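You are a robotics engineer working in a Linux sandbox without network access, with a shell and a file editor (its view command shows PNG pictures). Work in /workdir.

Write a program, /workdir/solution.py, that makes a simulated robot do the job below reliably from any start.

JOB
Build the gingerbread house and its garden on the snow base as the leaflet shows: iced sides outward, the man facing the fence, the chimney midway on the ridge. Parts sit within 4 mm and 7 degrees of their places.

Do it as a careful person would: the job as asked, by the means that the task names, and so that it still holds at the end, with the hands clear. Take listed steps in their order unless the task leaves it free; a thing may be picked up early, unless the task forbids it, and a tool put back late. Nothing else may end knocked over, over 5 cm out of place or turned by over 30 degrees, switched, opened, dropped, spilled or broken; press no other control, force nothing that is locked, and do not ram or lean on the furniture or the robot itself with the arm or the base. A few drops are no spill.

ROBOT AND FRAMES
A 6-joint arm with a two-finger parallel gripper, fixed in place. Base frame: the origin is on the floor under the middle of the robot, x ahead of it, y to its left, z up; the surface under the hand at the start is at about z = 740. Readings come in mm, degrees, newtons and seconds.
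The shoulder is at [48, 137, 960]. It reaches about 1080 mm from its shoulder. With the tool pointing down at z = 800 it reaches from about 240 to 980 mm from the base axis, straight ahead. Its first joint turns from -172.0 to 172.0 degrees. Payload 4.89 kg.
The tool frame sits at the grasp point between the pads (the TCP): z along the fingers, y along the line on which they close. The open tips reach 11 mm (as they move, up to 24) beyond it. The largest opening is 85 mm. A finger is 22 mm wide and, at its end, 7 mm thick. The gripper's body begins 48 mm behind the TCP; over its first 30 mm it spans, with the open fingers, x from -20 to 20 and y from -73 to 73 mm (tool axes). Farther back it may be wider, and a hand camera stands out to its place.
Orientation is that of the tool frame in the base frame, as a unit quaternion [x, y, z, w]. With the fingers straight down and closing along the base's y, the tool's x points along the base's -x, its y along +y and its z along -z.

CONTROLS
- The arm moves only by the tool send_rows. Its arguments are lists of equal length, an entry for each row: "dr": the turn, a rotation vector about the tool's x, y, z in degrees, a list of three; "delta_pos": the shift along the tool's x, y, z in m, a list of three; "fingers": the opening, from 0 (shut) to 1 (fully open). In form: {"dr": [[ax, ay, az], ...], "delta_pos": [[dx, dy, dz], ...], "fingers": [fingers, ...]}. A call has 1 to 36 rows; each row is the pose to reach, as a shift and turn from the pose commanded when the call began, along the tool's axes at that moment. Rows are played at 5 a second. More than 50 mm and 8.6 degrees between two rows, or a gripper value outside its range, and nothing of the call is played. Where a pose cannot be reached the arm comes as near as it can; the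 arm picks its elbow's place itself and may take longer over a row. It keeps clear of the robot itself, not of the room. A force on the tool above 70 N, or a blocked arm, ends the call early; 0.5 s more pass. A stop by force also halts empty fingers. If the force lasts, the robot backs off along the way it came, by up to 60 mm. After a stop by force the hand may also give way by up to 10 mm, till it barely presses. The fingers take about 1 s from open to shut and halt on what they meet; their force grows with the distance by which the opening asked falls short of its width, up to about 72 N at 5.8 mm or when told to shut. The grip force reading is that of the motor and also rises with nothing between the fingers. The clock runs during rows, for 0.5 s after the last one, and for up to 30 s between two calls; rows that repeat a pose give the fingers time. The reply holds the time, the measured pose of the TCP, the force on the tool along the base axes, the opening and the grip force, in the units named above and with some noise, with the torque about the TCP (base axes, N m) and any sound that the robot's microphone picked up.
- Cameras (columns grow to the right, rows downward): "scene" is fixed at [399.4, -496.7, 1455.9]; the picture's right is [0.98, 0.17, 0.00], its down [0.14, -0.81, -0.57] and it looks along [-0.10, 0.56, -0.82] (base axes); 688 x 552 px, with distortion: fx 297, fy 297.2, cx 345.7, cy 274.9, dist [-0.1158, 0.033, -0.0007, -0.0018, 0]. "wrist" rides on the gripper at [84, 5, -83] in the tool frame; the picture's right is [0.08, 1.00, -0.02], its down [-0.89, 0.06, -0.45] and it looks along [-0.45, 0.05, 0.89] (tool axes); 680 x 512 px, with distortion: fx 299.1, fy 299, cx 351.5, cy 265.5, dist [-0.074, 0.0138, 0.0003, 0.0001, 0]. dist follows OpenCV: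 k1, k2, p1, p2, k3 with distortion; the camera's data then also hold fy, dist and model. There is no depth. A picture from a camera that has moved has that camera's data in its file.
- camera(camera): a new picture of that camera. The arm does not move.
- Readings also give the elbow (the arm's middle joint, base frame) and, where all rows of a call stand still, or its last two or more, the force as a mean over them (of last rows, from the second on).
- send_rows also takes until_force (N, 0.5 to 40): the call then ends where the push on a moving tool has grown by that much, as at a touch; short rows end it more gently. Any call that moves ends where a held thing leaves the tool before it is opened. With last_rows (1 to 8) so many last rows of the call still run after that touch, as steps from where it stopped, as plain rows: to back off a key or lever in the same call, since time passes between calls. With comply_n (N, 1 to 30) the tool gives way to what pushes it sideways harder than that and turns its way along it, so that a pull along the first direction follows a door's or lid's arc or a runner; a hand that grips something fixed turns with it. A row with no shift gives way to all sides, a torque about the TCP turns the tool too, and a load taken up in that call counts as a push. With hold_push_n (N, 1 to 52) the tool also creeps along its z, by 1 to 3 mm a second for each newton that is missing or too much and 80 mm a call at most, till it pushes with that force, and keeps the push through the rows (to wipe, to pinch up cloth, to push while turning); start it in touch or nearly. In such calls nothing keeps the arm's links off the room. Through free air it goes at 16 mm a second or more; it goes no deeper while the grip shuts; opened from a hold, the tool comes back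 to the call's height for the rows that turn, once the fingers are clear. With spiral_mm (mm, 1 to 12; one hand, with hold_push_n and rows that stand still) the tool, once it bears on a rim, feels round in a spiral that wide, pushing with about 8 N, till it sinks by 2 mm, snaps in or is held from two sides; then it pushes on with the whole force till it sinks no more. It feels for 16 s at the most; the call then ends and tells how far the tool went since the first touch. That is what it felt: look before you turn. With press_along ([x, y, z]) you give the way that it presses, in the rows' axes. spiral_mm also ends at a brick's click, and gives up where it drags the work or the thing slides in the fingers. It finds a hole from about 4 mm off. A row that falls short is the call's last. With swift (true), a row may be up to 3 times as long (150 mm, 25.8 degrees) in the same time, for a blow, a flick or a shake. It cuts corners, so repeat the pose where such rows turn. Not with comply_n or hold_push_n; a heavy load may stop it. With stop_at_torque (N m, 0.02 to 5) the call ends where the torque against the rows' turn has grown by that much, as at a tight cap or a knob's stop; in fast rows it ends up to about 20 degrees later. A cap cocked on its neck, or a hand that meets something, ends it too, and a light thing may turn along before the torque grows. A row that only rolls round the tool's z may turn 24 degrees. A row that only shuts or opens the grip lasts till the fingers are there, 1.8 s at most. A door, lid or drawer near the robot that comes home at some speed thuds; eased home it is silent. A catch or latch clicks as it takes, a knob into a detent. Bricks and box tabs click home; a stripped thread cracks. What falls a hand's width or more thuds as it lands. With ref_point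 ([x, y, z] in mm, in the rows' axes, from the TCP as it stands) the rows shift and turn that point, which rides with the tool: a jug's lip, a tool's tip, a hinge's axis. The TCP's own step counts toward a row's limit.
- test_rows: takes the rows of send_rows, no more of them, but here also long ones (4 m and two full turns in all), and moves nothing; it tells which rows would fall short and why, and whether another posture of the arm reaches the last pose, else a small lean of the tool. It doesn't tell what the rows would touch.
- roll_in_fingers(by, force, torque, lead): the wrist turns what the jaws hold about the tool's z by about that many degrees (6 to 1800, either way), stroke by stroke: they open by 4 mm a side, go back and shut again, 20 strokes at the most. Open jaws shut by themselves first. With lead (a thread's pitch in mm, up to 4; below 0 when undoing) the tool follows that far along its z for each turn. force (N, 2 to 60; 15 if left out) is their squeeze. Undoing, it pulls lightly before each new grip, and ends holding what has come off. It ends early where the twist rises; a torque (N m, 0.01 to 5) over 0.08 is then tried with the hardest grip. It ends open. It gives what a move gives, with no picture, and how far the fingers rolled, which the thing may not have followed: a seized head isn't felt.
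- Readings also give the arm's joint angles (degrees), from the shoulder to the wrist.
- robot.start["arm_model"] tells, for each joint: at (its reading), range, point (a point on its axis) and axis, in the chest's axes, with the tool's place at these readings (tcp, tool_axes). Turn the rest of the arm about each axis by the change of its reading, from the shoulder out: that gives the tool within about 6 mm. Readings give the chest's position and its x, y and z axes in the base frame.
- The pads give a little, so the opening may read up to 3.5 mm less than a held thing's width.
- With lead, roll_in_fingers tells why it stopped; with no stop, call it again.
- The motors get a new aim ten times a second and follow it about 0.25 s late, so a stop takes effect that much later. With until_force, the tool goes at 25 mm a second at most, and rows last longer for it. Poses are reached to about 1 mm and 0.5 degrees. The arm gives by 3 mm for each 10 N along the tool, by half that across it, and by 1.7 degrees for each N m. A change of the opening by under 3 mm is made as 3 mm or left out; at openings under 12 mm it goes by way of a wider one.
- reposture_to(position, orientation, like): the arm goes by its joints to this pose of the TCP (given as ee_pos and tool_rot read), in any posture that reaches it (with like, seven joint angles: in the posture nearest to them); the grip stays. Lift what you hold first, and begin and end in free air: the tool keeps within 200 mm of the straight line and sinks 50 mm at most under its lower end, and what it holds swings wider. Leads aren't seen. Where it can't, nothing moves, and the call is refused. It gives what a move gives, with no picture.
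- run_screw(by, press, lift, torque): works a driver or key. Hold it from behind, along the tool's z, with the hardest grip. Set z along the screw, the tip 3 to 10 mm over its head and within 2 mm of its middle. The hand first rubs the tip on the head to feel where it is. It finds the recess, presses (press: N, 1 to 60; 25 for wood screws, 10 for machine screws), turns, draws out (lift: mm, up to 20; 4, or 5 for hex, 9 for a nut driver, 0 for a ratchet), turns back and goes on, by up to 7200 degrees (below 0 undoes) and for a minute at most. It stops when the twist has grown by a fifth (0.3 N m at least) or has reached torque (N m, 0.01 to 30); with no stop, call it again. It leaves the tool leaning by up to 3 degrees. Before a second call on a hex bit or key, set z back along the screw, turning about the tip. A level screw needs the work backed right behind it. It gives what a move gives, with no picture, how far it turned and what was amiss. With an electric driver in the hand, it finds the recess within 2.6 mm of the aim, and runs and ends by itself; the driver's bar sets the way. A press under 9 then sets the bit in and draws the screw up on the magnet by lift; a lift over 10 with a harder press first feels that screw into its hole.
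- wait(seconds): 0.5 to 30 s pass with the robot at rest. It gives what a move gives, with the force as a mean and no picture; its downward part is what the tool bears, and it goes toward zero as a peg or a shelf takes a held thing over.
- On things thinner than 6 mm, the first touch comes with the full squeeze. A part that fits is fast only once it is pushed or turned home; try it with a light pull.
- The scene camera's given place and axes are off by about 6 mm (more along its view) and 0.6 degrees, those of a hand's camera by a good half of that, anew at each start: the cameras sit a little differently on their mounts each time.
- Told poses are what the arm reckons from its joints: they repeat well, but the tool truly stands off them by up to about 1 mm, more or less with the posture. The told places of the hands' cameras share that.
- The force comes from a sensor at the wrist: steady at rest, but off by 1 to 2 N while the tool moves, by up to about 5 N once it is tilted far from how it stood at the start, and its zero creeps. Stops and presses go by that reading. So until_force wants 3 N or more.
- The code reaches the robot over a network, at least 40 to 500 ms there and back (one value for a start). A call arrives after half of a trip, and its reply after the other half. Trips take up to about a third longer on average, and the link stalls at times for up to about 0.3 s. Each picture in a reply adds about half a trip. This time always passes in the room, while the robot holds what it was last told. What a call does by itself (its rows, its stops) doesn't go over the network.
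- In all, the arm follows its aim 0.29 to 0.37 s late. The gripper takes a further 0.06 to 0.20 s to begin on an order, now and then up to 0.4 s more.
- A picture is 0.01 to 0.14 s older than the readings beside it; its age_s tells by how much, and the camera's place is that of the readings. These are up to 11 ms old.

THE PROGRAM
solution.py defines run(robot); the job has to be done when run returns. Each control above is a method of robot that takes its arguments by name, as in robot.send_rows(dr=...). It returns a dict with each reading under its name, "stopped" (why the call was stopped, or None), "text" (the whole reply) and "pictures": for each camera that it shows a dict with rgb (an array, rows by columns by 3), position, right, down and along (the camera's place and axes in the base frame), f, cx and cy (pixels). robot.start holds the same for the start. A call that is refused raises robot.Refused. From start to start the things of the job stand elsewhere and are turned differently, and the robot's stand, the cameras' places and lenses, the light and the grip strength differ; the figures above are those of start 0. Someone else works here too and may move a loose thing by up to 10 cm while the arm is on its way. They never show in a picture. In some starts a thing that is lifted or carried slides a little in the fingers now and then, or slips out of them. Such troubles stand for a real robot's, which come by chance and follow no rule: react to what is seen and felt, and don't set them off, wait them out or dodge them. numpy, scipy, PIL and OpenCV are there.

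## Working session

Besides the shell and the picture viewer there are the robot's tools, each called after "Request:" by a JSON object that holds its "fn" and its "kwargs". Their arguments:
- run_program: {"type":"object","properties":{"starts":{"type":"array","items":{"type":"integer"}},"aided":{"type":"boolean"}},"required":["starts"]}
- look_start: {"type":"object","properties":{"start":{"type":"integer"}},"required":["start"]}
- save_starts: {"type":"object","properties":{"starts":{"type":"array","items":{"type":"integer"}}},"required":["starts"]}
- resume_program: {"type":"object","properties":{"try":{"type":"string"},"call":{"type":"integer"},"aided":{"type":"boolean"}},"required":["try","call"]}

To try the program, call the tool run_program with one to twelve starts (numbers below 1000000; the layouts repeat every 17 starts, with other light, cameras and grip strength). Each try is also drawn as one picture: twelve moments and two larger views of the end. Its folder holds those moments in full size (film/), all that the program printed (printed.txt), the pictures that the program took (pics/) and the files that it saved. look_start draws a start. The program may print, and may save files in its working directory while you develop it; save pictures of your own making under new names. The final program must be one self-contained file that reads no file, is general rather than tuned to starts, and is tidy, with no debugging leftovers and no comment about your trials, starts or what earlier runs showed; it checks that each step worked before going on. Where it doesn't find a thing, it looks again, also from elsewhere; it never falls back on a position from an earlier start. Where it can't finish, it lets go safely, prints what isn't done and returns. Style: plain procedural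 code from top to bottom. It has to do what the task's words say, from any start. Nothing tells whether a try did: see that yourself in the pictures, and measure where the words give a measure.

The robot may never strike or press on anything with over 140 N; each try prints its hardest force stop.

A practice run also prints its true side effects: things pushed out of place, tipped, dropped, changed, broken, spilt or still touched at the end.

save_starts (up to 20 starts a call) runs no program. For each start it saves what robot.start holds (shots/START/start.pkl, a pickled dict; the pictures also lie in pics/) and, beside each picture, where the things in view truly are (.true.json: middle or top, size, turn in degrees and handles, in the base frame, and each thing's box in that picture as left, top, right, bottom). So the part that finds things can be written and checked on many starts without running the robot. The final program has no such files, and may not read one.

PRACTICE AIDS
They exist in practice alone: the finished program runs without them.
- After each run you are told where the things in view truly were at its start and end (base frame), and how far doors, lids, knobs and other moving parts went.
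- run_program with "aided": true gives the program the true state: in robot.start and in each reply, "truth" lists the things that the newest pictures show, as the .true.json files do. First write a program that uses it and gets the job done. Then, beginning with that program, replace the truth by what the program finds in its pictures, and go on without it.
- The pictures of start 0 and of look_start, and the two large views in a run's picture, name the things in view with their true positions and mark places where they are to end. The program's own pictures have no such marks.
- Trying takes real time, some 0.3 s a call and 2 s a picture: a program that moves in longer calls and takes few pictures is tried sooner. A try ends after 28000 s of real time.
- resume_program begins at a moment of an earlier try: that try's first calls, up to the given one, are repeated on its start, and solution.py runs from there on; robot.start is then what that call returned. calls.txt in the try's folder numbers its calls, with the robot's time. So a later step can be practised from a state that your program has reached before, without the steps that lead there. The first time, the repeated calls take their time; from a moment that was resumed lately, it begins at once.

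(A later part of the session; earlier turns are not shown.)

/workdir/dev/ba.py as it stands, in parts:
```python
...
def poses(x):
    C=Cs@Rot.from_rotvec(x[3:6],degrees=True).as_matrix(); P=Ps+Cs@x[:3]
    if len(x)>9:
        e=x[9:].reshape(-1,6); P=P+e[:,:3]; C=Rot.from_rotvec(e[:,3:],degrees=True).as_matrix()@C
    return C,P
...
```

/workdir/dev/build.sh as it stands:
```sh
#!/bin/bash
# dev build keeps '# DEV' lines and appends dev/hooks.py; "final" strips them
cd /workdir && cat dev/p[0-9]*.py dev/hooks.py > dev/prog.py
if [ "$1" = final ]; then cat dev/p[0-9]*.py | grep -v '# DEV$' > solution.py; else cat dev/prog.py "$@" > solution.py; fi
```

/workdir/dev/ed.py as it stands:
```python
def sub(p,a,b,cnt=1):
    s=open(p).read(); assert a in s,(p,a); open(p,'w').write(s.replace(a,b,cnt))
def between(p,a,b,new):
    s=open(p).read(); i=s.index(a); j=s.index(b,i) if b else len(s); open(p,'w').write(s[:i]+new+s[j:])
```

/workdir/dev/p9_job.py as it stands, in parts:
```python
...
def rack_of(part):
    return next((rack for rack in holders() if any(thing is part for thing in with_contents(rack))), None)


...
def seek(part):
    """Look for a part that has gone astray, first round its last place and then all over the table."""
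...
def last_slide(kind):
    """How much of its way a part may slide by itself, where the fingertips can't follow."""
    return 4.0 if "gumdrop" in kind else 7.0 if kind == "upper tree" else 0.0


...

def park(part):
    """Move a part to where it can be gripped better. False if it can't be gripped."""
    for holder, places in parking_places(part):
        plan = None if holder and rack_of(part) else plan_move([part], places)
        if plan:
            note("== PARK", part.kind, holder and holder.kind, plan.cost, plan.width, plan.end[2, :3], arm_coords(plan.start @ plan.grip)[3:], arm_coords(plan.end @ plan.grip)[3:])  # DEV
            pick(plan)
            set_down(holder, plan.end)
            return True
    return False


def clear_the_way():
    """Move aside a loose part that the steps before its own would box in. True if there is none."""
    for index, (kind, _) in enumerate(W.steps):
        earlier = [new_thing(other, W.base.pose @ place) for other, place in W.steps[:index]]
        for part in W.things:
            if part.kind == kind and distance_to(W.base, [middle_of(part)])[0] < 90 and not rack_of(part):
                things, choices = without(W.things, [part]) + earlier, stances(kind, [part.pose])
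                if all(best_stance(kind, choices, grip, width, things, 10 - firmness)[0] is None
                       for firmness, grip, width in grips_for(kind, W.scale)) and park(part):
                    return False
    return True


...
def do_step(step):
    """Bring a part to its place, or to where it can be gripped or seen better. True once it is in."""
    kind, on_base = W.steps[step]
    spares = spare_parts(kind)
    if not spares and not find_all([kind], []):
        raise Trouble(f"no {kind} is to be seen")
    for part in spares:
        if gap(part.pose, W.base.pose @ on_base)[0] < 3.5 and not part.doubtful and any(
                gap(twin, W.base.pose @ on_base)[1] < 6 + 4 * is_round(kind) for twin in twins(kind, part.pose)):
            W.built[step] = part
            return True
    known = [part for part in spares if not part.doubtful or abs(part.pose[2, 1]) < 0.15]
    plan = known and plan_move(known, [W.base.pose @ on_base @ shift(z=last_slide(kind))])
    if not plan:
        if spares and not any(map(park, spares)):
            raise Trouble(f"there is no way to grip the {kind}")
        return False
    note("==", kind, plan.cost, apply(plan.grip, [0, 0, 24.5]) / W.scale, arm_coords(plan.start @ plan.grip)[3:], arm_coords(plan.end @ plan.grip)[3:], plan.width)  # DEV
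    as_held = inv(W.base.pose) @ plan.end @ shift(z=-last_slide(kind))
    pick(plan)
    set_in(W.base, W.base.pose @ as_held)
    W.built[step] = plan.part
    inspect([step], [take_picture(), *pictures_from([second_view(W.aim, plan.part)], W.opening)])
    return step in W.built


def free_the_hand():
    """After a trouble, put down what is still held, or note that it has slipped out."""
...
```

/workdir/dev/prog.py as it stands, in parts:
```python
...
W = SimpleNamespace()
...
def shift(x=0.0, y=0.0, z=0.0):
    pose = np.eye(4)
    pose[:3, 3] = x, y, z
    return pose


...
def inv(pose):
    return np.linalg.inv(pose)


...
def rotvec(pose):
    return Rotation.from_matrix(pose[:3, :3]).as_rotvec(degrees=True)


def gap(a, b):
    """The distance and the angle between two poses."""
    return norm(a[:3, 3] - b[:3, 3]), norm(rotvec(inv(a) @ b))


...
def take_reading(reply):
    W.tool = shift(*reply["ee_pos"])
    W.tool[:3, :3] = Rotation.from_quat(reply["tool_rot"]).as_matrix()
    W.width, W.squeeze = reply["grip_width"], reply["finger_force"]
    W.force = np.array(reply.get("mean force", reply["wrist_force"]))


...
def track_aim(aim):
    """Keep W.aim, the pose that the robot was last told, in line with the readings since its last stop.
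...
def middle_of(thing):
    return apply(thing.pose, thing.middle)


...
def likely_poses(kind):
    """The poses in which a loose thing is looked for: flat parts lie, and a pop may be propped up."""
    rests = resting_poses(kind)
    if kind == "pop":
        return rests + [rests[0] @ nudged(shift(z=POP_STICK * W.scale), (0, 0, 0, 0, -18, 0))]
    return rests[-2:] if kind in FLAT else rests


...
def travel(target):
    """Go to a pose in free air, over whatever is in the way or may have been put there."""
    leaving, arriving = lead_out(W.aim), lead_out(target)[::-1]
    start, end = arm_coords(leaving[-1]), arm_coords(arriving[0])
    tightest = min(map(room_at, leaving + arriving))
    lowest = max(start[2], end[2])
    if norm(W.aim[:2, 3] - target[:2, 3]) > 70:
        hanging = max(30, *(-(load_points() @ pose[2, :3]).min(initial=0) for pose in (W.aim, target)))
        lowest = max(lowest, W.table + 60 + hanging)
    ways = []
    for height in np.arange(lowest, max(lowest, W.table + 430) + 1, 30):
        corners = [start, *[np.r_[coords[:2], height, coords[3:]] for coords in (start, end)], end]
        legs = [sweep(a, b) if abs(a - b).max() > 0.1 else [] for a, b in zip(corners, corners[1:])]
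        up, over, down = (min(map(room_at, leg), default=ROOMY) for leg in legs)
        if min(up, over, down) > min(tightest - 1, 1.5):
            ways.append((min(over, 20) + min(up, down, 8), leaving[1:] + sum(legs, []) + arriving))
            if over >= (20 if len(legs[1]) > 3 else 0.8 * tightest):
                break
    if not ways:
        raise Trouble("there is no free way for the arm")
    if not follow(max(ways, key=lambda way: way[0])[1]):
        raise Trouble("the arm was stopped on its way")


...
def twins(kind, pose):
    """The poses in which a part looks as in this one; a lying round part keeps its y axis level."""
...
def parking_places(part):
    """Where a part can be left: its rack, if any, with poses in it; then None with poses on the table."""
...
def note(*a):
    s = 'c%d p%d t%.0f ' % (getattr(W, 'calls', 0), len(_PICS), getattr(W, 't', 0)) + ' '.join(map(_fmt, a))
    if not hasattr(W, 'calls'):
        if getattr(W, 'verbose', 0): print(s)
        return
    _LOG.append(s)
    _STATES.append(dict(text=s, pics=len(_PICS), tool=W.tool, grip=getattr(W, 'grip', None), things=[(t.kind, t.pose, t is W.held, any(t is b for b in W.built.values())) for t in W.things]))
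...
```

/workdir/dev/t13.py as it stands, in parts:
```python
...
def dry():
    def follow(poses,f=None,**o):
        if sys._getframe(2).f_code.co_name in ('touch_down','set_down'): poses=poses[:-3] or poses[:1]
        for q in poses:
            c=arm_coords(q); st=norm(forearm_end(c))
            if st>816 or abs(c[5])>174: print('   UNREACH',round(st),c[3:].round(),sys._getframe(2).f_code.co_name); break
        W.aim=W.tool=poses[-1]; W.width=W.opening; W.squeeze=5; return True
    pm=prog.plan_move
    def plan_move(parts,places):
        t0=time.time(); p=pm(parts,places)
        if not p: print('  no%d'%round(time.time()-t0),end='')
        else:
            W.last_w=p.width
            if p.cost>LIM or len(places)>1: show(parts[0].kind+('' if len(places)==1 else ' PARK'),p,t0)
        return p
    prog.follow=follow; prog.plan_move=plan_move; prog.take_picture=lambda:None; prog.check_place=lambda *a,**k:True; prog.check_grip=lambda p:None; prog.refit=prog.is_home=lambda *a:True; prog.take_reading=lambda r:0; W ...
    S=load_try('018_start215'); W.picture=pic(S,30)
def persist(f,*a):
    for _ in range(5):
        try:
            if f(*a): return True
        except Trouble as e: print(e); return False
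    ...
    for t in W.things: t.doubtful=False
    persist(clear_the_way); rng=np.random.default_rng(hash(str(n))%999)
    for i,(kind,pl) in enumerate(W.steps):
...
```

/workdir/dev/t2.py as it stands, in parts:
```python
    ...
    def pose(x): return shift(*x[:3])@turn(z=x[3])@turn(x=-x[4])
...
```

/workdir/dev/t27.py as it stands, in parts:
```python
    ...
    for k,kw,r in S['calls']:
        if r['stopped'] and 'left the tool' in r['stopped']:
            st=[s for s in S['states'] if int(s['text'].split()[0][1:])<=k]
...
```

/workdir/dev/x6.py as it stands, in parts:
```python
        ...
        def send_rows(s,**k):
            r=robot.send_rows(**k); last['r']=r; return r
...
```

```bash
cd /workdir/dev; python - <<'E'
from ed import *
between('p9_job.py','def park(part):','''            note("== PARK"''','''def leads_on(part, pose, goal):
    """Whether a part that was left at a pose could be taken from there to its goal."""
    now, part.pose = part.pose, pose
    plan = plan_move([part], [goal])
    part.pose = now
    return plan is not None


def park(part, goal):
    """Move a part to where it can be gripped better, at best for its goal. False if it can't be gripped."""
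    for choosy, (holder, places) in product((True, False), list(parking_places(part))):
        plan = None if holder and rack_of(part) else plan_move([part], places)
        while plan and choosy and not leads_on(part, plan.end, goal):
            places = sorted(places, key=lambda place: min(sum(gap(twin, plan.end)) for twin in twins(part.kind, place)))[1:]
            plan = places and plan_move([part], places)
        if plan:
''')
sub('p9_job.py','for index, (kind, _) in enumerate(W.steps):','for index, (kind, on_base) in enumerate(W.steps):')
sub('p9_job.py','and park(part):','and park(part, W.base.pose @ on_base):')
sub('p9_job.py','''    plan = known and plan_move(known, [W.base.pose @ on_base @ shift(z=last_slide(kind))])''','''    goal = W.base.pose @ on_base @ shift(z=last_slide(kind))
    plan = known and plan_move(known, [goal])''')
sub('p9_job.py','any(map(park, spares))','any(park(part, goal) for part in spares)')
E
cat > drops.py <<'E'

# forced drops
_D = SimpleNamespace(rows=None, seen=set(), step=None, rng=None, mode=0, t0=_time.time())
_follow, _pick, _do_step = follow, pick, do_step
def do_step(step):
    _D.step = step; return _do_step(step)
def pick(plan):
    _D.rows = None; _pick(plan)
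    if _D.step is not None and _D.step not in _D.seen:
        _D.seen.add(_D.step)
        if (_D.step < 6) == (_D.mode == 0) and _D.rng.uniform() < (0.6, 0.4)[_D.mode]: _D.rows = int(_D.rng.uniform(0, 1) ** 1.3 * 22)
def follow(poses, first_opening=None, **options):
    if _D.rows is not None and W.held and not options and len(poses) > 6:
        n = min(_D.rows, len(poses) - 5); _D.rows = None; some = poses[:n + 3]; rows = [inv(W.aim) @ p for p in some]; o = W.opening
        take_reading(W.robot.send_rows(dr=[rotvec(r).tolist() for r in rows], delta_pos=[(r[:3, 3] / 1000).tolist() for r in rows], fingers=[o / 85] * n + [min(85, max(12.5, o + 6)) / 85] * 3))
        track_aim(some[-1]); _follow([W.aim] * 3); note("DROP", W.held.kind, n, len(poses), W.tool[2, 3] - W.table); return False
    return _follow(poses, first_opening, **options)
def find_all(kinds, pictures, _f=find_all):
    return _f(kinds, pictures) if len(kinds) > 1 or _D.__dict__.setdefault('far%s' % _D.step, W.calls) == W.calls else False
def build():
    k = int(abs(W.base.pose[0, 3]) * 100); _D.rng = np.random.default_rng(k); _D.mode = int(_D.rng.uniform() < 0.55)
    for step in range((6, 20)[_D.mode]):
        bad = 0
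        for _ in range(7):
            try:
                free_the_hand()
                while W.astray:
                    seek(W.astray[0]); del W.astray[0]
                if do_step(step): break
            except (Trouble, W.robot.Refused) as trouble:
                note("TROUBLE", trouble); bad += 1 + 2 * ('no way' in str(trouble) or 'lost' in str(trouble))
                if bad > 3: break
        if step not in W.built:
            note("FAILED", W.steps[step][0]); W.astray = []
            if step < 6 or W.held: return
        if _time.time() - _D.t0 > 4500: return
    persist(final_look)
E
cd ..; dev/build.sh dev/drops.py; cd dev; OMP_NUM_THREADS=1 python t13.py "['027_start218']" 14 1 2>&1 | tr -s ' ' | cut -c1-150 | grep -v '^-' | tail -12
```

```text
 File "/workdir/dev/prog.py", line 1240, in find
 fits = candidates(kind, pictures)
 File "/workdir/dev/prog.py", line 992, in candidates
 field = colour_map(pictures, colour, height + floor_height(GRID)) if colour else 1.0 * (abs(W.heights - 90) < 45)
 ~~~~~~~~~~^^^^^^^^^^^^^^^^^^^^^^^^^^^^^^^^^^^^^^^^^^^^^^^
 File "/workdir/dev/prog.py", line 821, in colour_map
 distance = norm(spots - camera_of(picture)[:3, 3])
 ~~~~~~~~~^^^^^^^^^
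 File "/workdir/dev/prog.py", line 462, in camera_of
 return picture.told @ W.mount_error if picture.hand else picture.told
 ^^^^^^^^^^^^
AttributeError: 'NoneType' object has no attribute 'hand'
```

```bash
cd /workdir/dev; OMP_NUM_THREADS=1 python t13.py "['027_start218']" 14 1 2>&1 | tr -s ' ' | cut -c1-130 | grep -B8 Traceback; grep -n "find \|closer" ../runs/027_start218/log.txt | cut -c1-90 | tail -8
```

```text
7:c56 p29 t85 find pop (0.60 0 0) [661.6 -227.7 736.3]
8:c56 p29 t85 find red gumdrop (0.83 0.27 0.26) [734.4 -230.7 733.7]
9:c56 p29 t85 find yellow gumdrop (0.22 0.21 0.21) [673.0 -891.7 741.4]
10:c62 p32 t117 closer (0.00 0.00 0.22 0.21 0.00 0.00)
11:c62 p32 t117 find purple gumdrop (0.88 0.38 0.27) [447.0 -93.5 733.7]
12:c79 p40 t152 find yellow gumdrop (0.23 0.18 0.17) [672.8 -892.0 741.4]
13:c94 p47 t188 closer (0.00 0.00 0.21 0.24 0.10 0.15)
14:c111 p55 t215 find yellow gumdrop (0.59 0.23 0.18) [331.4 -120.8 733.9]
```

```bash
cd /workdir/dev; sed -i 's/hash(str(n))%999/int(sys.argv[3]) if len(sys.argv)>3 else 0/' t13.py; python - <<'E'
from ed import *
sub('t13.py',"prog.follow=follow;","prog.give_up_on=lambda p:(print('TOPPLED'),setattr(p,'pose',shift(*middle_of(p)[:2])@likely_poses(p.kind)[0])); prog.follow=follow;")
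E
export OMP_NUM_THREADS=1; (python t13.py "['027_start218']" 14 1 > ../tmp/o1 2>&1 &  python t13.py "['027_start226']" 14 2 > ../tmp/o2 2>&1; wait); cat ../tmp/o1 ../tmp/o2 | grep -c "^-"; cat ../tmp/o1 ../tmp/o2 | grep "FAILED\|TOPP\|Error\|total" | cut -c1-100
```

```text
30
TOPPLED
FAILED lower tree
FAILED upper tree
FAILED man
FAILED fence
total 132
FAILED upper tree
FAILED fence
total 96
```

Request:
{"fn": "run_program", "kwargs": {"starts": [227,228,229,230,231,232,233,234], "aided": true}}

```text
start 227: the program ran to its end; ended at 924 s after 459 calls; force stops 0; side effects: house back broken; picture: runs/030_start227/film.png
truly, at the start (base frame, mm): snow base middle [607.0, 214.0, 743.0], turned -175.0 degrees; window gable middle [812.0, 446.0, 799.0], turned 83.0 degrees; door gable middle [774.0, 451.0, 799.0], turned 83.0 degrees; side wall middle [736.0, 456.0, 774.0], turned 83.0 degrees; roof panel middle [584.0, 457.0, 746.0], turned -92.0 degrees; lower tree half middle [775.0, -57.0, 775.0], turned 87.0 degrees; upper tree half middle [771.0, -148.0, 774.0], turned -93.0 degrees; biscuit fence middle [698.0, -53.0, 761.0], turned 87.0 degrees; cake pop middle [577.0, 36.0, 742.0], turned -118.0 degrees; side wall middle [697.0, 461.0, 774.0], turned 83.0 degrees; roof panel middle [583.0, -67.0, 746.0], turned -94.0 degrees; lower tree half middle [737.0, -55.0, 775.0], turned 87.0 degrees; upper tree half middle [733.0, -147.0, 774.0], turned -93.0 degrees; biscuit fence middle [659.0, -52.0, 761.0], turned 87.0 degrees; cake pop middle [346.0, 102.0, 742.0], turned 4.0 degrees; gingerbread man middle [694.0, -145.0, 776.0], turned 87.0 degrees
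truly, at the end (base frame, mm): snow base middle [607.0, 214.0, 743.0], turned -175.0 degrees; window gable middle [617.0, 90.0, 797.0], turned 5.0 degrees; door gable middle [609.0, 235.0, 756.0], turned -139.0 degrees; side wall middle [556.0, 161.0, 776.0], turned -85.0 degrees; roof panel middle [610.0, 177.0, 801.0], turned 113.0 degrees; lower tree half middle [775.0, -57.0, 775.0], turned 87.0 degrees; upper tree half middle [771.0, -148.0, 774.0], turned -93.0 degrees; biscuit fence middle [698.0, -53.0, 761.0], turned 87.0 degrees; cake pop middle [371.0, 242.0, 742.0], turned -12.0 degrees; side wall middle [665.0, 170.0, 776.0], turned 95.0 degrees; roof panel middle [606.0, 185.0, 771.0], turned 101.0 degrees; lower tree half middle [737.0, -55.0, 775.0], turned 87.0 degrees; upper tree half middle [733.0, -147.0, 774.0], turned -93.0 degrees; biscuit fence middle [659.0, -52.0, 761.0], turned 87.0 degrees; cake pop middle [346.0, 102.0, 742.0], turned 4.0 degrees; gingerbread man middle [694.0, -145.0, 776.0], turned 87.0 degrees
Not in place: roof, roof, chimney, lower tree, lower tree, upper tree, upper tree, purple gumdrop, yellow gumdrop, red gumdrop, pop, pop, man, fence, fence
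real 1046 cpu 135 troubles 5

start 228: the program ran to its end; ended at 260 s after 124 calls; force stops 0; side effects: none; picture: runs/030_start228/film.png
truly, at the start (base frame, mm): snow base middle [618.0, 459.0, 748.0], turned -99.0 degrees; window gable middle [677.0, 766.0, 802.0], turned 110.0 degrees; door gable middle [713.0, 778.0, 802.0], turned 110.0 degrees; side wall middle [641.0, 753.0, 778.0], turned 110.0 degrees; roof panel middle [288.0, 652.0, 750.0], turned -83.0 degrees; lower tree half middle [750.0, 219.0, 779.0], turned 106.0 degrees; upper tree half middle [774.0, 133.0, 778.0], turned -74.0 degrees; biscuit fence middle [677.0, 198.0, 765.0], turned 106.0 degrees; cake pop middle [370.0, 519.0, 747.0], turned 33.0 degrees; side wall middle [606.0, 740.0, 778.0], turned 110.0 degrees; roof panel middle [521.0, 140.0, 750.0], turned 180.0 degrees; lower tree half middle [713.0, 209.0, 779.0], turned 106.0 degrees; upper tree half middle [738.0, 122.0, 778.0], turned -74.0 degrees; biscuit fence middle [641.0, 188.0, 765.0], turned 106.0 degrees; cake pop middle [408.0, 367.0, 747.0], turned 13.0 degrees; gingerbread man middle [701.0, 112.0, 780.0], turned 106.0 degrees
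truly, at the end (base frame, mm): snow base middle [618.0, 459.0, 748.0], turned -99.0 degrees; window gable middle [677.0, 766.0, 802.0], turned 110.0 degrees; door gable middle [712.0, 779.0, 807.0], turned 110.0 degrees; side wall middle [641.0, 753.0, 778.0], turned 110.0 degrees; roof panel middle [288.0, 652.0, 750.0], turned -83.0 degrees; side wall middle [606.0, 740.0, 778.0], turned 110.0 degrees; cake pop middle [408.0, 367.0, 747.0], turned 13.0 degrees; biscuit chimney middle [528.0, 742.0, 760.0], turned -116.0 degrees; wall rack middle [659.0, 759.0, 747.0], turned -70.0 degrees
Not in place: window gable, side wall, side wall, door gable, roof, roof, chimney, lower tree, lower tree, upper tree, upper tree, purple gumdrop, yellow gumdrop, red gumdrop, pop, pop, man, fence, fence
real 349 cpu 57 troubles 4

start 229: the program ran to its end; ended at 1758 s after 981 calls; force stops 0; side effects: none; picture: runs/030_start229/film.png
truly, at the start (base frame, mm): snow base middle [773.0, -389.0, 749.0], turned -133.0 degrees; window gable middle [974.0, -254.0, 805.0], turned -135.0 degrees; door gable middle [1002.0, -282.0, 805.0], turned -135.0 degrees; side wall middle [946.0, -226.0, 780.0], turned 45.0 degrees; roof panel middle [665.0, -136.0, 751.0], turned 122.0 degrees; lower tree half middle [702.0, -653.0, 781.0], turned 40.0 degrees; upper tree half middle [631.0, -713.0, 780.0], turned -140.0 degrees; biscuit fence middle [651.0, -593.0, 767.0], turned 40.0 degrees; cake pop middle [537.0, -320.0, 748.0], turned 169.0 degrees; side wall middle [918.0, -199.0, 780.0], turned 45.0 degrees; roof panel middle [509.0, -522.0, 751.0], turned -120.0 degrees; lower tree half middle [677.0, -623.0, 781.0], turned -140.0 degrees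; upper tree half middle [605.0, -683.0, 780.0], turned -140.0 degrees; biscuit fence middle [626.0, -563.0, 767.0], turned 40.0 degrees; cake pop middle [400.0, -546.0, 748.0], turned -78.0 degrees; gingerbread man middle [580.0, -653.0, 782.0], turned 40.0 degrees
truly, at the end (base frame, mm): snow base middle [773.0, -389.0, 749.0], turned -133.0 degrees; window gable middle [852.0, -461.0, 807.0], turned 47.0 degrees; door gable middle [768.0, -384.0, 807.0], turned -133.0 degrees; side wall middle [774.0, -461.0, 782.0], turned -43.0 degrees; roof panel middle [838.0, -391.0, 848.0], turned 137.0 degrees; lower tree half middle [734.0, -505.0, 783.0], turned 47.0 degrees; biscuit fence middle [620.0, -498.0, 747.0], turned 18.0 degrees; cake pop middle [768.0, -318.0, 780.0], turned 61.0 degrees; roof panel middle [782.0, -453.0, 848.0], turned -43.0 degrees; lower tree half middle [885.0, -340.0, 783.0], turned -133.0 degrees; upper tree half middle [618.0, -699.0, 782.0], turned -140.0 degrees; biscuit fence middle [736.0, -273.0, 769.0], turned 47.0 degrees; cake pop middle [804.0, -279.0, 780.0], turned -141.0 degrees; gingerbread man middle [530.0, -691.0, 767.0], turned -136.0 degrees; red gumdrop middle [744.0, -362.0, 759.0], turned 32.0 degrees; yellow gumdrop middle [721.0, -341.0, 759.0], turned 122.0 degrees
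Traceback (most recent call last):
  File "solution.py", line 2233, in run
    try: _run(_Spy(robot))
         ~~~~^^^^^^^^^^^^^
  File "solution.py", line 2184, in run
    build()
    ~~~~~^^
  File "solution.py", line 2268, in build
    if do_step(step): break
       ~~~~~~~^^^^^^
  File "solution.py", line 2245, in do_step
    _D.step = step; return _do_step(step)
                           ~~~~~~~~^^^^^^
  File "solution.py", line 2082, in do_step
    kind, on_base = W.steps[step]
                    ~~~~~~~^^^^^^
IndexError: list index out of range

real 1972 cpu 251 troubles 20

start 230: the program ran to its end; ended at 2046 s after 1030 calls; force stops 0; side effects: none; picture: runs/030_start230/film.png
truly, at the start (base frame, mm): snow base middle [691.0, 259.0, 741.0], turned -78.0 degrees; window gable middle [831.0, 504.0, 792.0], turned 56.0 degrees; door gable middle [801.0, 524.0, 792.0], turned 56.0 degrees; side wall middle [771.0, 543.0, 769.0], turned 56.0 degrees; roof panel middle [604.0, 485.0, 743.0], turned -110.0 degrees; lower tree half middle [812.0, 16.0, 770.0], turned 92.0 degrees; upper tree half middle [814.0, -69.0, 769.0], turned -88.0 degrees; biscuit fence middle [740.0, 14.0, 757.0], turned 92.0 degrees; cake pop middle [881.0, -160.0, 740.0], turned 90.0 degrees; side wall middle [742.0, 563.0, 769.0], turned -124.0 degrees; roof panel middle [594.0, -129.0, 743.0], turned 103.0 degrees; lower tree half middle [776.0, 15.0, 770.0], turned 92.0 degrees; upper tree half middle [779.0, -70.0, 769.0], turned -88.0 degrees; biscuit fence middle [704.0, 13.0, 757.0], turned 92.0 degrees; cake pop middle [826.0, -189.0, 740.0], turned -152.0 degrees; gingerbread man middle [743.0, -71.0, 771.0], turned 92.0 degrees
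truly, at the end (base frame, mm): snow base middle [695.0, 259.0, 741.0], turned -77.0 degrees; window gable middle [789.0, 281.0, 794.0], turned 103.0 degrees; door gable middle [688.0, 258.0, 794.0], turned -77.0 degrees; side wall middle [749.0, 222.0, 771.0], turned 13.0 degrees; roof panel middle [730.0, 307.0, 831.0], turned -167.0 degrees; lower tree half middle [759.0, 182.0, 776.0], turned 103.0 degrees; upper tree half middle [716.0, 368.0, 788.0], turned -167.0 degrees; biscuit fence middle [589.0, 291.0, 759.0], turned -77.0 degrees; cake pop middle [848.0, -160.0, 740.0], turned 90.0 degrees; roof panel middle [747.0, 233.0, 831.0], turned 13.0 degrees; lower tree half middle [716.0, 369.0, 772.0], turned 103.0 degrees; upper tree half middle [764.0, 155.0, 782.0], turned -166.0 degrees; biscuit fence middle [613.0, 185.0, 759.0], turned -77.0 degrees; cake pop middle [640.0, 291.0, 769.0], turned -141.0 degrees; gingerbread man middle [665.0, 168.0, 773.0], turned -78.0 degrees; biscuit chimney middle [738.0, 270.0, 868.0], turned 103.0 degrees
Traceback (most recent call last):
  File "solution.py", line 2233, in run
    try: _run(_Spy(robot))
         ~~~~^^^^^^^^^^^^^
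  File "solution.py", line 2184, in run
    build()
    ~~~~~^^
  File "solution.py", line 2268, in build
    if do_step(step): break
       ~~~~~~~^^^^^^
  File "solution.py", line 2245, in do_step
    _D.step = step; return _do_step(step)
                           ~~~~~~~~^^^^^^
  File "solution.py", line 2082, in do_step
    kind, on_base = W.steps[step]
                    ~~~~~~~^^^^^^
IndexError: list index out of range

real 2175 cpu 196 troubles 11

start 231: the program ran to its end; ended at 1405 s after 742 calls; force stops 0; side effects: none; picture: runs/030_start231/film.png
truly, at the start (base frame, mm): snow base middle [522.0, 331.0, 744.0], turned -108.0 degrees; window gable middle [847.0, 530.0, 795.0], turned 82.0 degrees; door gable middle [811.0, 535.0, 795.0], turned 82.0 degrees; side wall middle [775.0, 540.0, 773.0], turned 82.0 degrees; roof panel middle [473.0, 601.0, 746.0], turned 64.0 degrees; lower tree half middle [824.0, 70.0, 774.0], turned 75.0 degrees; upper tree half middle [801.0, -12.0, 773.0], turned -105.0 degrees; biscuit fence middle [754.0, 89.0, 760.0], turned 75.0 degrees; cake pop middle [650.0, -131.0, 743.0], turned 53.0 degrees; side wall middle [740.0, 545.0, 773.0], turned 82.0 degrees; roof panel middle [594.0, 15.0, 746.0], turned -103.0 degrees; lower tree half middle [789.0, 80.0, 774.0], turned 75.0 degrees; upper tree half middle [766.0, -2.0, 773.0], turned -105.0 degrees; biscuit fence middle [720.0, 99.0, 760.0], turned 75.0 degrees; cake pop middle [425.0, 47.0, 743.0], turned 147.0 degrees; gingerbread man middle [732.0, 7.0, 774.0], turned 75.0 degrees
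truly, at the end (base frame, mm): snow base middle [522.0, 331.0, 744.0], turned -108.0 degrees; window gable middle [615.0, 300.0, 797.0], turned 72.0 degrees; door gable middle [516.0, 333.0, 797.0], turned -108.0 degrees; side wall middle [550.0, 270.0, 774.0], turned -18.0 degrees; roof panel middle [553.0, 280.0, 835.0], turned -18.0 degrees; upper tree half middle [533.0, 219.0, 792.0], turned 162.0 degrees; biscuit fence middle [413.0, 309.0, 762.0], turned 72.0 degrees; cake pop middle [492.0, 386.0, 773.0], turned 86.0 degrees; roof panel middle [578.0, 353.0, 835.0], turned 162.0 degrees; lower tree half middle [533.0, 219.0, 775.0], turned 72.0 degrees; biscuit fence middle [448.0, 413.0, 762.0], turned 72.0 degrees; cake pop middle [503.0, 436.0, 773.0], turned 87.0 degrees; gingerbread man middle [449.0, 267.0, 776.0], turned -108.0 degrees; biscuit chimney middle [917.0, 707.0, 751.0], turned 137.0 degrees; red gumdrop middle [488.0, 342.0, 753.0], turned -171.0 degrees; yellow gumdrop middle [532.0, 70.0, 747.0], turned -127.0 degrees
Traceback (most recent call last):
  File "solution.py", line 2233, in run
    try: _run(_Spy(robot))
         ~~~~^^^^^^^^^^^^^
  File "solution.py", line 2184, in run
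    build()
    ~~~~~^^
  File "solution.py", line 2268, in build
    if do_step(step): break
       ~~~~~~~^^^^^^
  File "solution.py", line 2245, in do_step
    _D.step = step; return _do_step(step)
                           ~~~~~~~~^^^^^^
  File "solution.py", line 2082, in do_step
    kind, on_base = W.steps[step]
                    ~~~~~~~^^^^^^
IndexError: list index out of range

real 1668 cpu 151 troubles 10

start 232: the program ran to its end; ended at 525 s after 276 calls; force stops 0; side effects: none; picture: runs/030_start232/film.png
truly, at the start (base frame, mm): snow base middle [629.0, 275.0, 746.0], turned -81.0 degrees; window gable middle [748.0, 543.0, 801.0], turned 91.0 degrees; door gable middle [709.0, 542.0, 801.0], turned 91.0 degrees; side wall middle [670.0, 541.0, 777.0], turned 91.0 degrees; roof panel middle [474.0, 597.0, 748.0], turned 101.0 degrees; lower tree half middle [751.0, 65.0, 778.0], turned 96.0 degrees; upper tree half middle [761.0, -27.0, 777.0], turned -84.0 degrees; biscuit fence middle [673.0, 57.0, 763.0], turned 96.0 degrees; cake pop middle [889.0, -112.0, 744.0], turned -152.0 degrees; side wall middle [631.0, 541.0, 777.0], turned 91.0 degrees; roof panel middle [407.0, -17.0, 748.0], turned -5.0 degrees; lower tree half middle [712.0, 61.0, 778.0], turned 96.0 degrees; upper tree half middle [722.0, -32.0, 777.0], turned -84.0 degrees; biscuit fence middle [634.0, 53.0, 763.0], turned 96.0 degrees; cake pop middle [711.0, -170.0, 744.0], turned 170.0 degrees; gingerbread man middle [683.0, -36.0, 779.0], turned 96.0 degrees
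truly, at the end (base frame, mm): snow base middle [628.0, 276.0, 746.0], turned -81.0 degrees; window gable middle [734.0, 292.0, 804.0], turned 99.0 degrees; door gable middle [709.0, 542.0, 801.0], turned 91.0 degrees; side wall middle [628.0, 480.0, 755.0], turned 98.0 degrees; roof panel middle [474.0, 597.0, 748.0], turned 101.0 degrees; side wall middle [669.0, 336.0, 779.0], turned -171.0 degrees; roof panel middle [407.0, -17.0, 748.0], turned -5.0 degrees; biscuit chimney middle [396.0, 385.0, 758.0], turned -75.0 degrees; wall rack middle [690.0, 542.0, 744.0], turned -89.0 degrees
Not in place: side wall, door gable, roof, roof, chimney, lower tree, lower tree, upper tree, upper tree, purple gumdrop, yellow gumdrop, red gumdrop, pop, pop, man, fence, fence
real 612 cpu 69 troubles 5

start 233: the program ran to its end; ended at 1301 s after 753 calls; force stops 0; side effects: house crown1 was dropped, not set down; picture: runs/030_start233/film.png
truly, at the start (base frame, mm): snow base middle [762.0, 134.0, 740.0], turned -91.0 degrees; window gable middle [889.0, 421.0, 792.0], turned 86.0 degrees; door gable middle [852.0, 424.0, 792.0], turned 86.0 degrees; side wall middle [816.0, 427.0, 769.0], turned 86.0 degrees; roof panel middle [590.0, 347.0, 742.0], turned -118.0 degrees; lower tree half middle [838.0, -115.0, 770.0], turned -109.0 degrees; upper tree half middle [814.0, -198.0, 769.0], turned -107.0 degrees; biscuit fence middle [769.0, -94.0, 756.0], turned 73.0 degrees; cake pop middle [607.0, -168.0, 739.0], turned 155.0 degrees; side wall middle [780.0, 429.0, 769.0], turned 86.0 degrees; roof panel middle [549.0, 17.0, 742.0], turned 164.0 degrees; lower tree half middle [804.0, -105.0, 770.0], turned 73.0 degrees; upper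 tree half middle [779.0, -187.0, 769.0], turned -107.0 degrees; biscuit fence middle [734.0, -84.0, 756.0], turned 73.0 degrees; cake pop middle [727.0, -327.0, 739.0], turned 86.0 degrees; gingerbread man middle [744.0, -177.0, 771.0], turned 73.0 degrees
truly, at the end (base frame, mm): snow base middle [761.0, 133.0, 740.0], turned -91.0 degrees; window gable middle [860.0, 132.0, 794.0], turned 89.0 degrees; door gable middle [755.0, 134.0, 794.0], turned -91.0 degrees; side wall middle [807.0, 83.0, 771.0], turned -1.0 degrees; roof panel middle [808.0, 171.0, 832.0], turned 179.0 degrees; lower tree half middle [873.0, -146.0, 741.0], turned -138.0 degrees; biscuit fence middle [663.0, 79.0, 758.0], turned 89.0 degrees; cake pop middle [718.0, 176.0, 769.0], turned 106.0 degrees; roof panel middle [807.0, 94.0, 832.0], turned -1.0 degrees; lower tree half middle [806.0, 29.0, 772.0], turned 89.0 degrees; upper tree half middle [743.0, -177.0, 770.0], turned -110.0 degrees; biscuit fence middle [665.0, 190.0, 758.0], turned 89.0 degrees; gingerbread man middle [722.0, -170.0, 772.0], turned 70.0 degrees; biscuit chimney middle [935.0, 171.0, 744.0], turned -131.0 degrees; red gumdrop middle [726.0, 134.0, 749.0], turned -19.0 degrees; yellow gumdrop middle [907.0, 95.0, 739.0], turned -87.0 degrees
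Traceback (most recent call last):
  File "solution.py", line 2233, in run
    try: _run(_Spy(robot))
         ~~~~^^^^^^^^^^^^^
  File "solution.py", line 2184, in run
    build()
    ~~~~~^^
  File "solution.py", line 2268, in build
    if do_step(step): break
       ~~~~~~~^^^^^^
  File "solution.py", line 2245, in do_step
    _D.step = step; return _do_step(step)
                           ~~~~~~~~^^^^^^
  File "solution.py", line 2082, in do_step
    kind, on_base = W.steps[step]
                    ~~~~~~~^^^^^^
IndexError: list index out of range

real 1441 cpu 121 troubles 28

start 234: the program ran to its end; ended at 201 s after 103 calls; force stops 0; side effects: house back was dropped, not set down; picture: runs/030_start234/film.png
truly, at the start (base frame, mm): snow base middle [726.0, 247.0, 747.0], turned -84.0 degrees; window gable middle [762.0, 477.0, 799.0], turned 81.0 degrees; door gable middle [798.0, 472.0, 799.0], turned 81.0 degrees; side wall middle [727.0, 482.0, 776.0], turned 81.0 degrees; roof panel middle [443.0, 415.0, 749.0], turned -35.0 degrees; lower tree half middle [780.0, 12.0, 777.0], turned 93.0 degrees; upper tree half middle [783.0, -74.0, 776.0], turned -87.0 degrees; biscuit fence middle [707.0, 8.0, 763.0], turned 93.0 degrees; cake pop middle [533.0, 144.0, 746.0], turned -89.0 degrees; side wall middle [691.0, 488.0, 776.0], turned 81.0 degrees; roof panel middle [549.0, -43.0, 749.0], turned -104.0 degrees; lower tree half middle [743.0, 10.0, 777.0], turned 93.0 degrees; upper tree half middle [747.0, -76.0, 776.0], turned -87.0 degrees; biscuit fence middle [671.0, 7.0, 763.0], turned 93.0 degrees; cake pop middle [879.0, -162.0, 746.0], turned -115.0 degrees; gingerbread man middle [711.0, -77.0, 778.0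], turned 93.0 degrees
truly, at the end (base frame, mm): snow base middle [726.0, 247.0, 747.0], turned -84.0 degrees; window gable middle [824.0, 256.0, 801.0], turned 96.0 degrees; door gable middle [798.0, 472.0, 799.0], turned 82.0 degrees; side wall middle [727.0, 482.0, 776.0], turned 82.0 degrees; roof panel middle [443.0, 415.0, 749.0], turned -35.0 degrees; lower tree half middle [780.0, 12.0, 777.0], turned 93.0 degrees; upper tree half middle [783.0, -74.0, 776.0], turned -87.0 degrees; biscuit fence middle [707.0, 8.0, 763.0], turned 93.0 degrees; cake pop middle [533.0, 144.0, 746.0], turned -89.0 degrees; side wall middle [691.0, 488.0, 776.0], turned 82.0 degrees; roof panel middle [549.0, -43.0, 749.0], turned -104.0 degrees; lower tree half middle [743.0, 10.0, 777.0], turned 93.0 degrees; upper tree half middle [747.0, -76.0, 776.0], turned -87.0 degrees; biscuit fence middle [671.0, 7.0, 763.0], turned 93.0 degrees; cake pop middle [879.0, -162.0, 746.0], turned -115.0 degrees; gingerbread man middle [711.0, -77.0, 778.0], turned 93.0 degrees
Not in place: window gable, side wall, side wall, door gable, roof, roof, chimney, lower tree, lower tree, upper tree, upper tree, purple gumdrop, yellow gumdrop, red gumdrop, pop, pop, man, fence, fence
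real 280 cpu 37 troubles 4
```

```bash
cd /workdir; sed -i 's/(6, 20)\[/(6, 19)[/' dev/drops.py; cat > dev/story.py <<'E'
# story.py TRY [from to]: the eventful lines
import sys,glob,re
for d in sorted(glob.glob(f'/workdir/runs/{sys.argv[1]}*/log.txt')):
    print('#',d.split('/')[-2]); L=open(d).read().split('\n'); pend=None; hot=False
    for l in L:
        w=l.split()
        if len(w)<4 or w[0][0]!='c' or not w[0][1:].isdigit(): continue
        if len(sys.argv)>2 and not int(sys.argv[2])<=int(w[0][1:])<=int(sys.argv[3]): continue
        t=' '.join(w[3:]); t=re.sub(r'\[[^\]]*\](?!/)','',t); t=re.sub(r'(?<![\d])0\.','.',t).replace('TROUBLE the','!').replace('arm was stopped on its way','stop')
        s=f'{w[0]}{w[1]} '+' '.join(t.split())
        if w[3]=='==':
            if hot: print(s)
            else: pend=s
        elif w[3]=='placed' and hot: print(s); hot=False
        elif w[3] in('DROP','TROUBLE','fits','FOUND','FAILED','SLID','SPIRAL','upward','PROBE','DRAG') or (hot and w[3]=='icing') or 'left the tool' in l and 'row 4' not in l:
            if pend: print(pend); pend=None
            if '! stop' not in s or not hot: print('  ',s[:120])
            hot=True
E
python dev/story.py 030_start227; python dev/story.py 030_start228;  python dev/story.py 030_start232; python dev/story.py 030_start234
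```

```text
# 030_start227
c165p56 == roof 2.78 22.46
   c215p65 TROUBLE not seen home
   c235p75 fits (.08 .08 .00 .00 .00 .00 .03 .20 .36 .13 .31 -.12)
   c243p79 FOUND roof .36 T[.8 .7 1.0]/-2
c243p79 == roof 3.54 22.46
c282p84 placed roof .11 2.81 2.46 T[15.6 3.2 -58.6]/-15
   c291p88 TROUBLE not seen home
   c311p98 fits (.17 .00 .00 .00 .12 .17 .66 -.11 .10 .14)
   c319p102 FOUND roof .66 T[.5 .1 .8]/0
c319p102 == roof 2.78 22.46
c360p107 placed roof .11 2.27 1.84 T[11.7 3.8 -56.2]/-17
   c369p111 TROUBLE not seen home
   c389p121 fits (.09 .00 .00 .00 .00 .00 .02 .16 .08 -.65 .08 -.16)
   c429p141 ! roof is lost
   c449p151 fits (.00 .00 .00 .00 .00 .00 .02 .16 -.65 .07 .12 -.12)
   c457p155 ! roof is lost
   c457p155 FAILED roof
# 030_start228
c85p43 == window gable 11.38 6.98
   c100p45 DROP window gable 0 16 146.55
   c122p54 FAILED window gable
# 030_start232
c87p44 == window gable 3.30 7.25
   c101p46 DROP window gable 8 13 163.43
   c122p56 fits (.63 .10 .04 .73 .32 .73 .32)
   c130p60 FOUND window gable .73 T[-.5 -1.1 .7]/0
   c134p62 icing window gable 2.00
c134p62 == PARK window gable None 14.06 45.57
c183p65 == window gable 3.01 7.25
c211p70 placed window gable .49 1.20 .49 T[-1.3 .6 -.4]/-0
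c236p75 == side wall 9.12 7.25
   c252p77 DROP side wall 4 21 240.53
   c274p86 FAILED side wall
# 030_start234
c64p33 == window gable 3.04 6.69
   c79p35 DROP window gable 11 16 148.36
   c101p44 FAILED window gable
```

```bash
cd /workdir; sed -i "s/if '! stop' not in s or not hot: print/if '! stop' not in s or 'DROP' not in prev: print/; s/^            hot=True/            hot=True; prev=s/; s/pend=None; hot=False/pend=None; hot=False; prev=''/" dev/story.py; for s in 228 232 234; do tail -9 runs/030_start$s/log.txt | head -4 | cut -c1-190; done; awk '$1~/^c([6-9].|1..|20.)$/' runs/030_start227/log.txt | grep "==\|gripped\|left\|placed\|regrip" | cut -c1-110
```

```text
c108 p48 t236 TROUBLE the arm was stopped on its way
c111 p49 t241 REPLY  {'out of reach, approached as far as the arm can': 'row 6 (row 6: joint 3 at its end (1 is at the shoulder); short by 7.0 mm and 0.0 degrees)'} [-0.4 -0.1 -0.6]
c115 p51 t246 REPLY  {'out of reach, approached as far as the arm can': 'row 5 (row 5: joint 3 at its end (1 is at the shoulder); short by 39.0 mm and 0.0 degrees)'} [0.0 -0.1 -0.9]
c115 p51 t246 TROUBLE the arm was stopped on its way
c252 p77 t486 TROUBLE the arm was stopped on its way
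c260 p80 t499 REPLY  {'out of reach, approached as far as the arm can': 'row 5 (row 5: joint 3 at its end (1 is at the shoulder); short by 33.0 mm and 0.0 degrees)'} [-0.2 -0.4 0.8]
c260 p80 t499 TROUBLE the arm was stopped on its way
c267 p83 t510 REPLY  {'out of reach, approached as far as the arm can': 'row 5 (row 5: joint 3 at its end (1 is at the shoulder); short by 33.0 mm and 0.0 degrees)'} [0.2 -0.6 0.2]
c79 p35 t164 TROUBLE the arm was stopped on its way
c87 p38 t178 REPLY  {'out of reach, approached as far as the arm can': 'row 5 (row 5: joint 3 at its end (1 is at the shoulder); short by 34.0 mm and 0.0 degrees)'} [-0.7 -0.2 -1.0]
c87 p38 t178 TROUBLE the arm was stopped on its way
c94 p41 t188 REPLY  {'out of reach, approached as far as the arm can': 'row 5 (row 5: joint 3 at its end (1 is at the shoulder); short by 34.0 mm and 0.0 degrees)'} [-0.9 0.4 -1.3]
c64 p33 t149 == PARK pop None 6.72 22.33 [1.0 0.0 0.1] [6.1 -2.1 -161.1] [2.5 6.0 113.0]
c78 p35 t187 gripped 22.33 21.10 1.70 [-0.1 -0.2 -0.6 -0.1 0.1 -0.3]
c83 p36 t199 regrip 0.85 [0.4 -0.0 -0.1 0.4 0.5 -0.5] T[-0.0 0.3 0.2]/-1
c85 p36 t205 left [-0.8 -0.2 -0.3 0.2 -0.1 -0.0] [0.5 1.1 0.5]
c87 p36 t208 == window gable 3.48 [0.0 0.0 79.3] [-0.2 -0.1 -61.2] [0.0 0.0 -7.2] 7.15
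c96 p38 t228 gripped 7.15 4.50 71.00 [0.4 -0.1 -0.5 0.2 -0.1 0.2]
c102 p39 t243 left [0.6 -0.1 -1.6 0.1 -0.3 -0.0] [-1.7 -0.7 5.2]
c107 p41 t249 placed window gable 0.17 2.07 1.45 T[-0.0 -18.8 -4.4]/22
c107 p41 t249 == side wall 2.96 [0.0 0.0 35.2] [0.2 0.1 -56.9] [0.0 0.0 -91.3] 7.15
c115 p43 t264 gripped 7.15 6.70 5.30 [-0.3 0.1 -1.0 -0.3 -0.3 0.2]
c121 p44 t279 left [-0.1 -0.5 -2.8 0.1 0.0 0.1] [-0.8 -0.8 4.5]
c126 p46 t285 placed side wall 0.47 1.81 0.47 T[-0.1 0.3 -0.9]/0
c126 p46 t285 == side wall 9.74 [-40.6 0.0 58.4] [0.6 0.1 119.0] [0.0 0.0 -86.9] 7.15
c135 p48 t306 gripped 7.15 6.70 11.60 [-0.1 0.0 -0.1 0.0 0.3 -0.1]
c141 p49 t324 left [-0.6 0.4 -1.6 -0.0 0.1 0.0] [-0.6 0.4 8.4]
c146 p51 t330 placed side wall 0.63 2.37 1.40 T[-0.8 -0.3 -1.0]/0
c146 p51 t330 == door gable 2.93 [0.0 0.0 79.3] [0.2 0.2 119.9] [0.0 0.0 4.2] 7.15
c154 p53 t348 gripped 7.15 6.70 4.20 [0.2 -0.7 -1.0 -0.0 -0.1 -0.1]
c160 p54 t364 left [-0.1 -0.2 -1.9 -0.2 0.0 -0.2] [0.3 0.6 0.8]
c165 p56 t370 placed door gable 0.39 1.68 0.22 T[0.2 -0.3 -0.5]/0
c165 p56 t370 == roof 2.78 [0.0 -4.7 10.8] [0.2 0.2 71.9] [-40.0 -0.6 -90.7] 22.46
c176 p58 t389 gripped 22.46 21.60 5.20 [-0.2 0.3 -0.8 0.1 0.2 0.2]
c180 p59 t400 regrip 0.66 [0.0 0.5 -0.3 -0.1 0.3 0.1] T[0.6 0.1 -0.2]/-1
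c201 p59 t427 left [-0.5 -0.2 -3.5 -0.1 -0.1 -0.0] [2.8 -1.9 0.3]
c206 p61 t434 placed roof 0.10 2.20 0.50 T[-4.3 -18.6 -3.0]/-0
```

```bash
cd /workdir; cat > dev/grips2.py <<'E'
import sys,glob,collections
for d in sorted(sum([glob.glob(f'/workdir/runs/{p}*/log.txt') for p in sys.argv[1:]],[])):
    tr=[]; out=[]; ws=[]
    for l in open(d):
        w=l.split()
        if len(w)<5: continue
        if w[3]=='==': tr=[]; kind=w[4+(w[4]=='PARK')][0]
        if w[3]=='closing': tr.append(w[4:7])
        if w[3]=='gripped' and float(w[4])<10: out.append('%s%d:%.0f'%(kind,len(tr),float(w[6]))); ws.append(w[4])
    print(d.split('/')[-2][-3:],max(ws or [0]),' '.join(out))
E
python dev/grips2.py 030; grep closing runs/030_start227/log.txt | sed -n '6,7p'; grep "before" runs/030_start227/log.txt | sed -n 2p
```

```text
227 7.15 w1:71 s1:5 s1:12 d1:4
228 6.98 w2:6
229 7.26 w1:6 w1:6 s1:4 s1:6 d1:9 l2:8 l2:8 u2:9 m1:8 f1:8 f1:8
230 6.60 w1:3 s1:4 s1:3 d1:4 l10:3 l8:3 l4:3 u11:20 u7:3 m1:3 f1:2 f2:3
231 6.65 w1:3 s1:4 s2:4 d2:4 l1:5 l2:4 u8:7 u6:7 u3:4 m2:4 f1:6 f1:7
232 7.25 w1:3 w5:2 s4:3 s3:2
233 6.72 w1:3 s1:4 s1:4 d1:4 l1:3 l1:4 u1:2 u1:4 f2:4 f1:6 f1:5
234 6.69 w2:6
c135 p48 t306 closing 0.95 6.70 11.60
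c154 p53 t348 closing 0.95 6.70 4.20
c92 p38 t221 before T[-0.2 0.8 1.5]/-0
```

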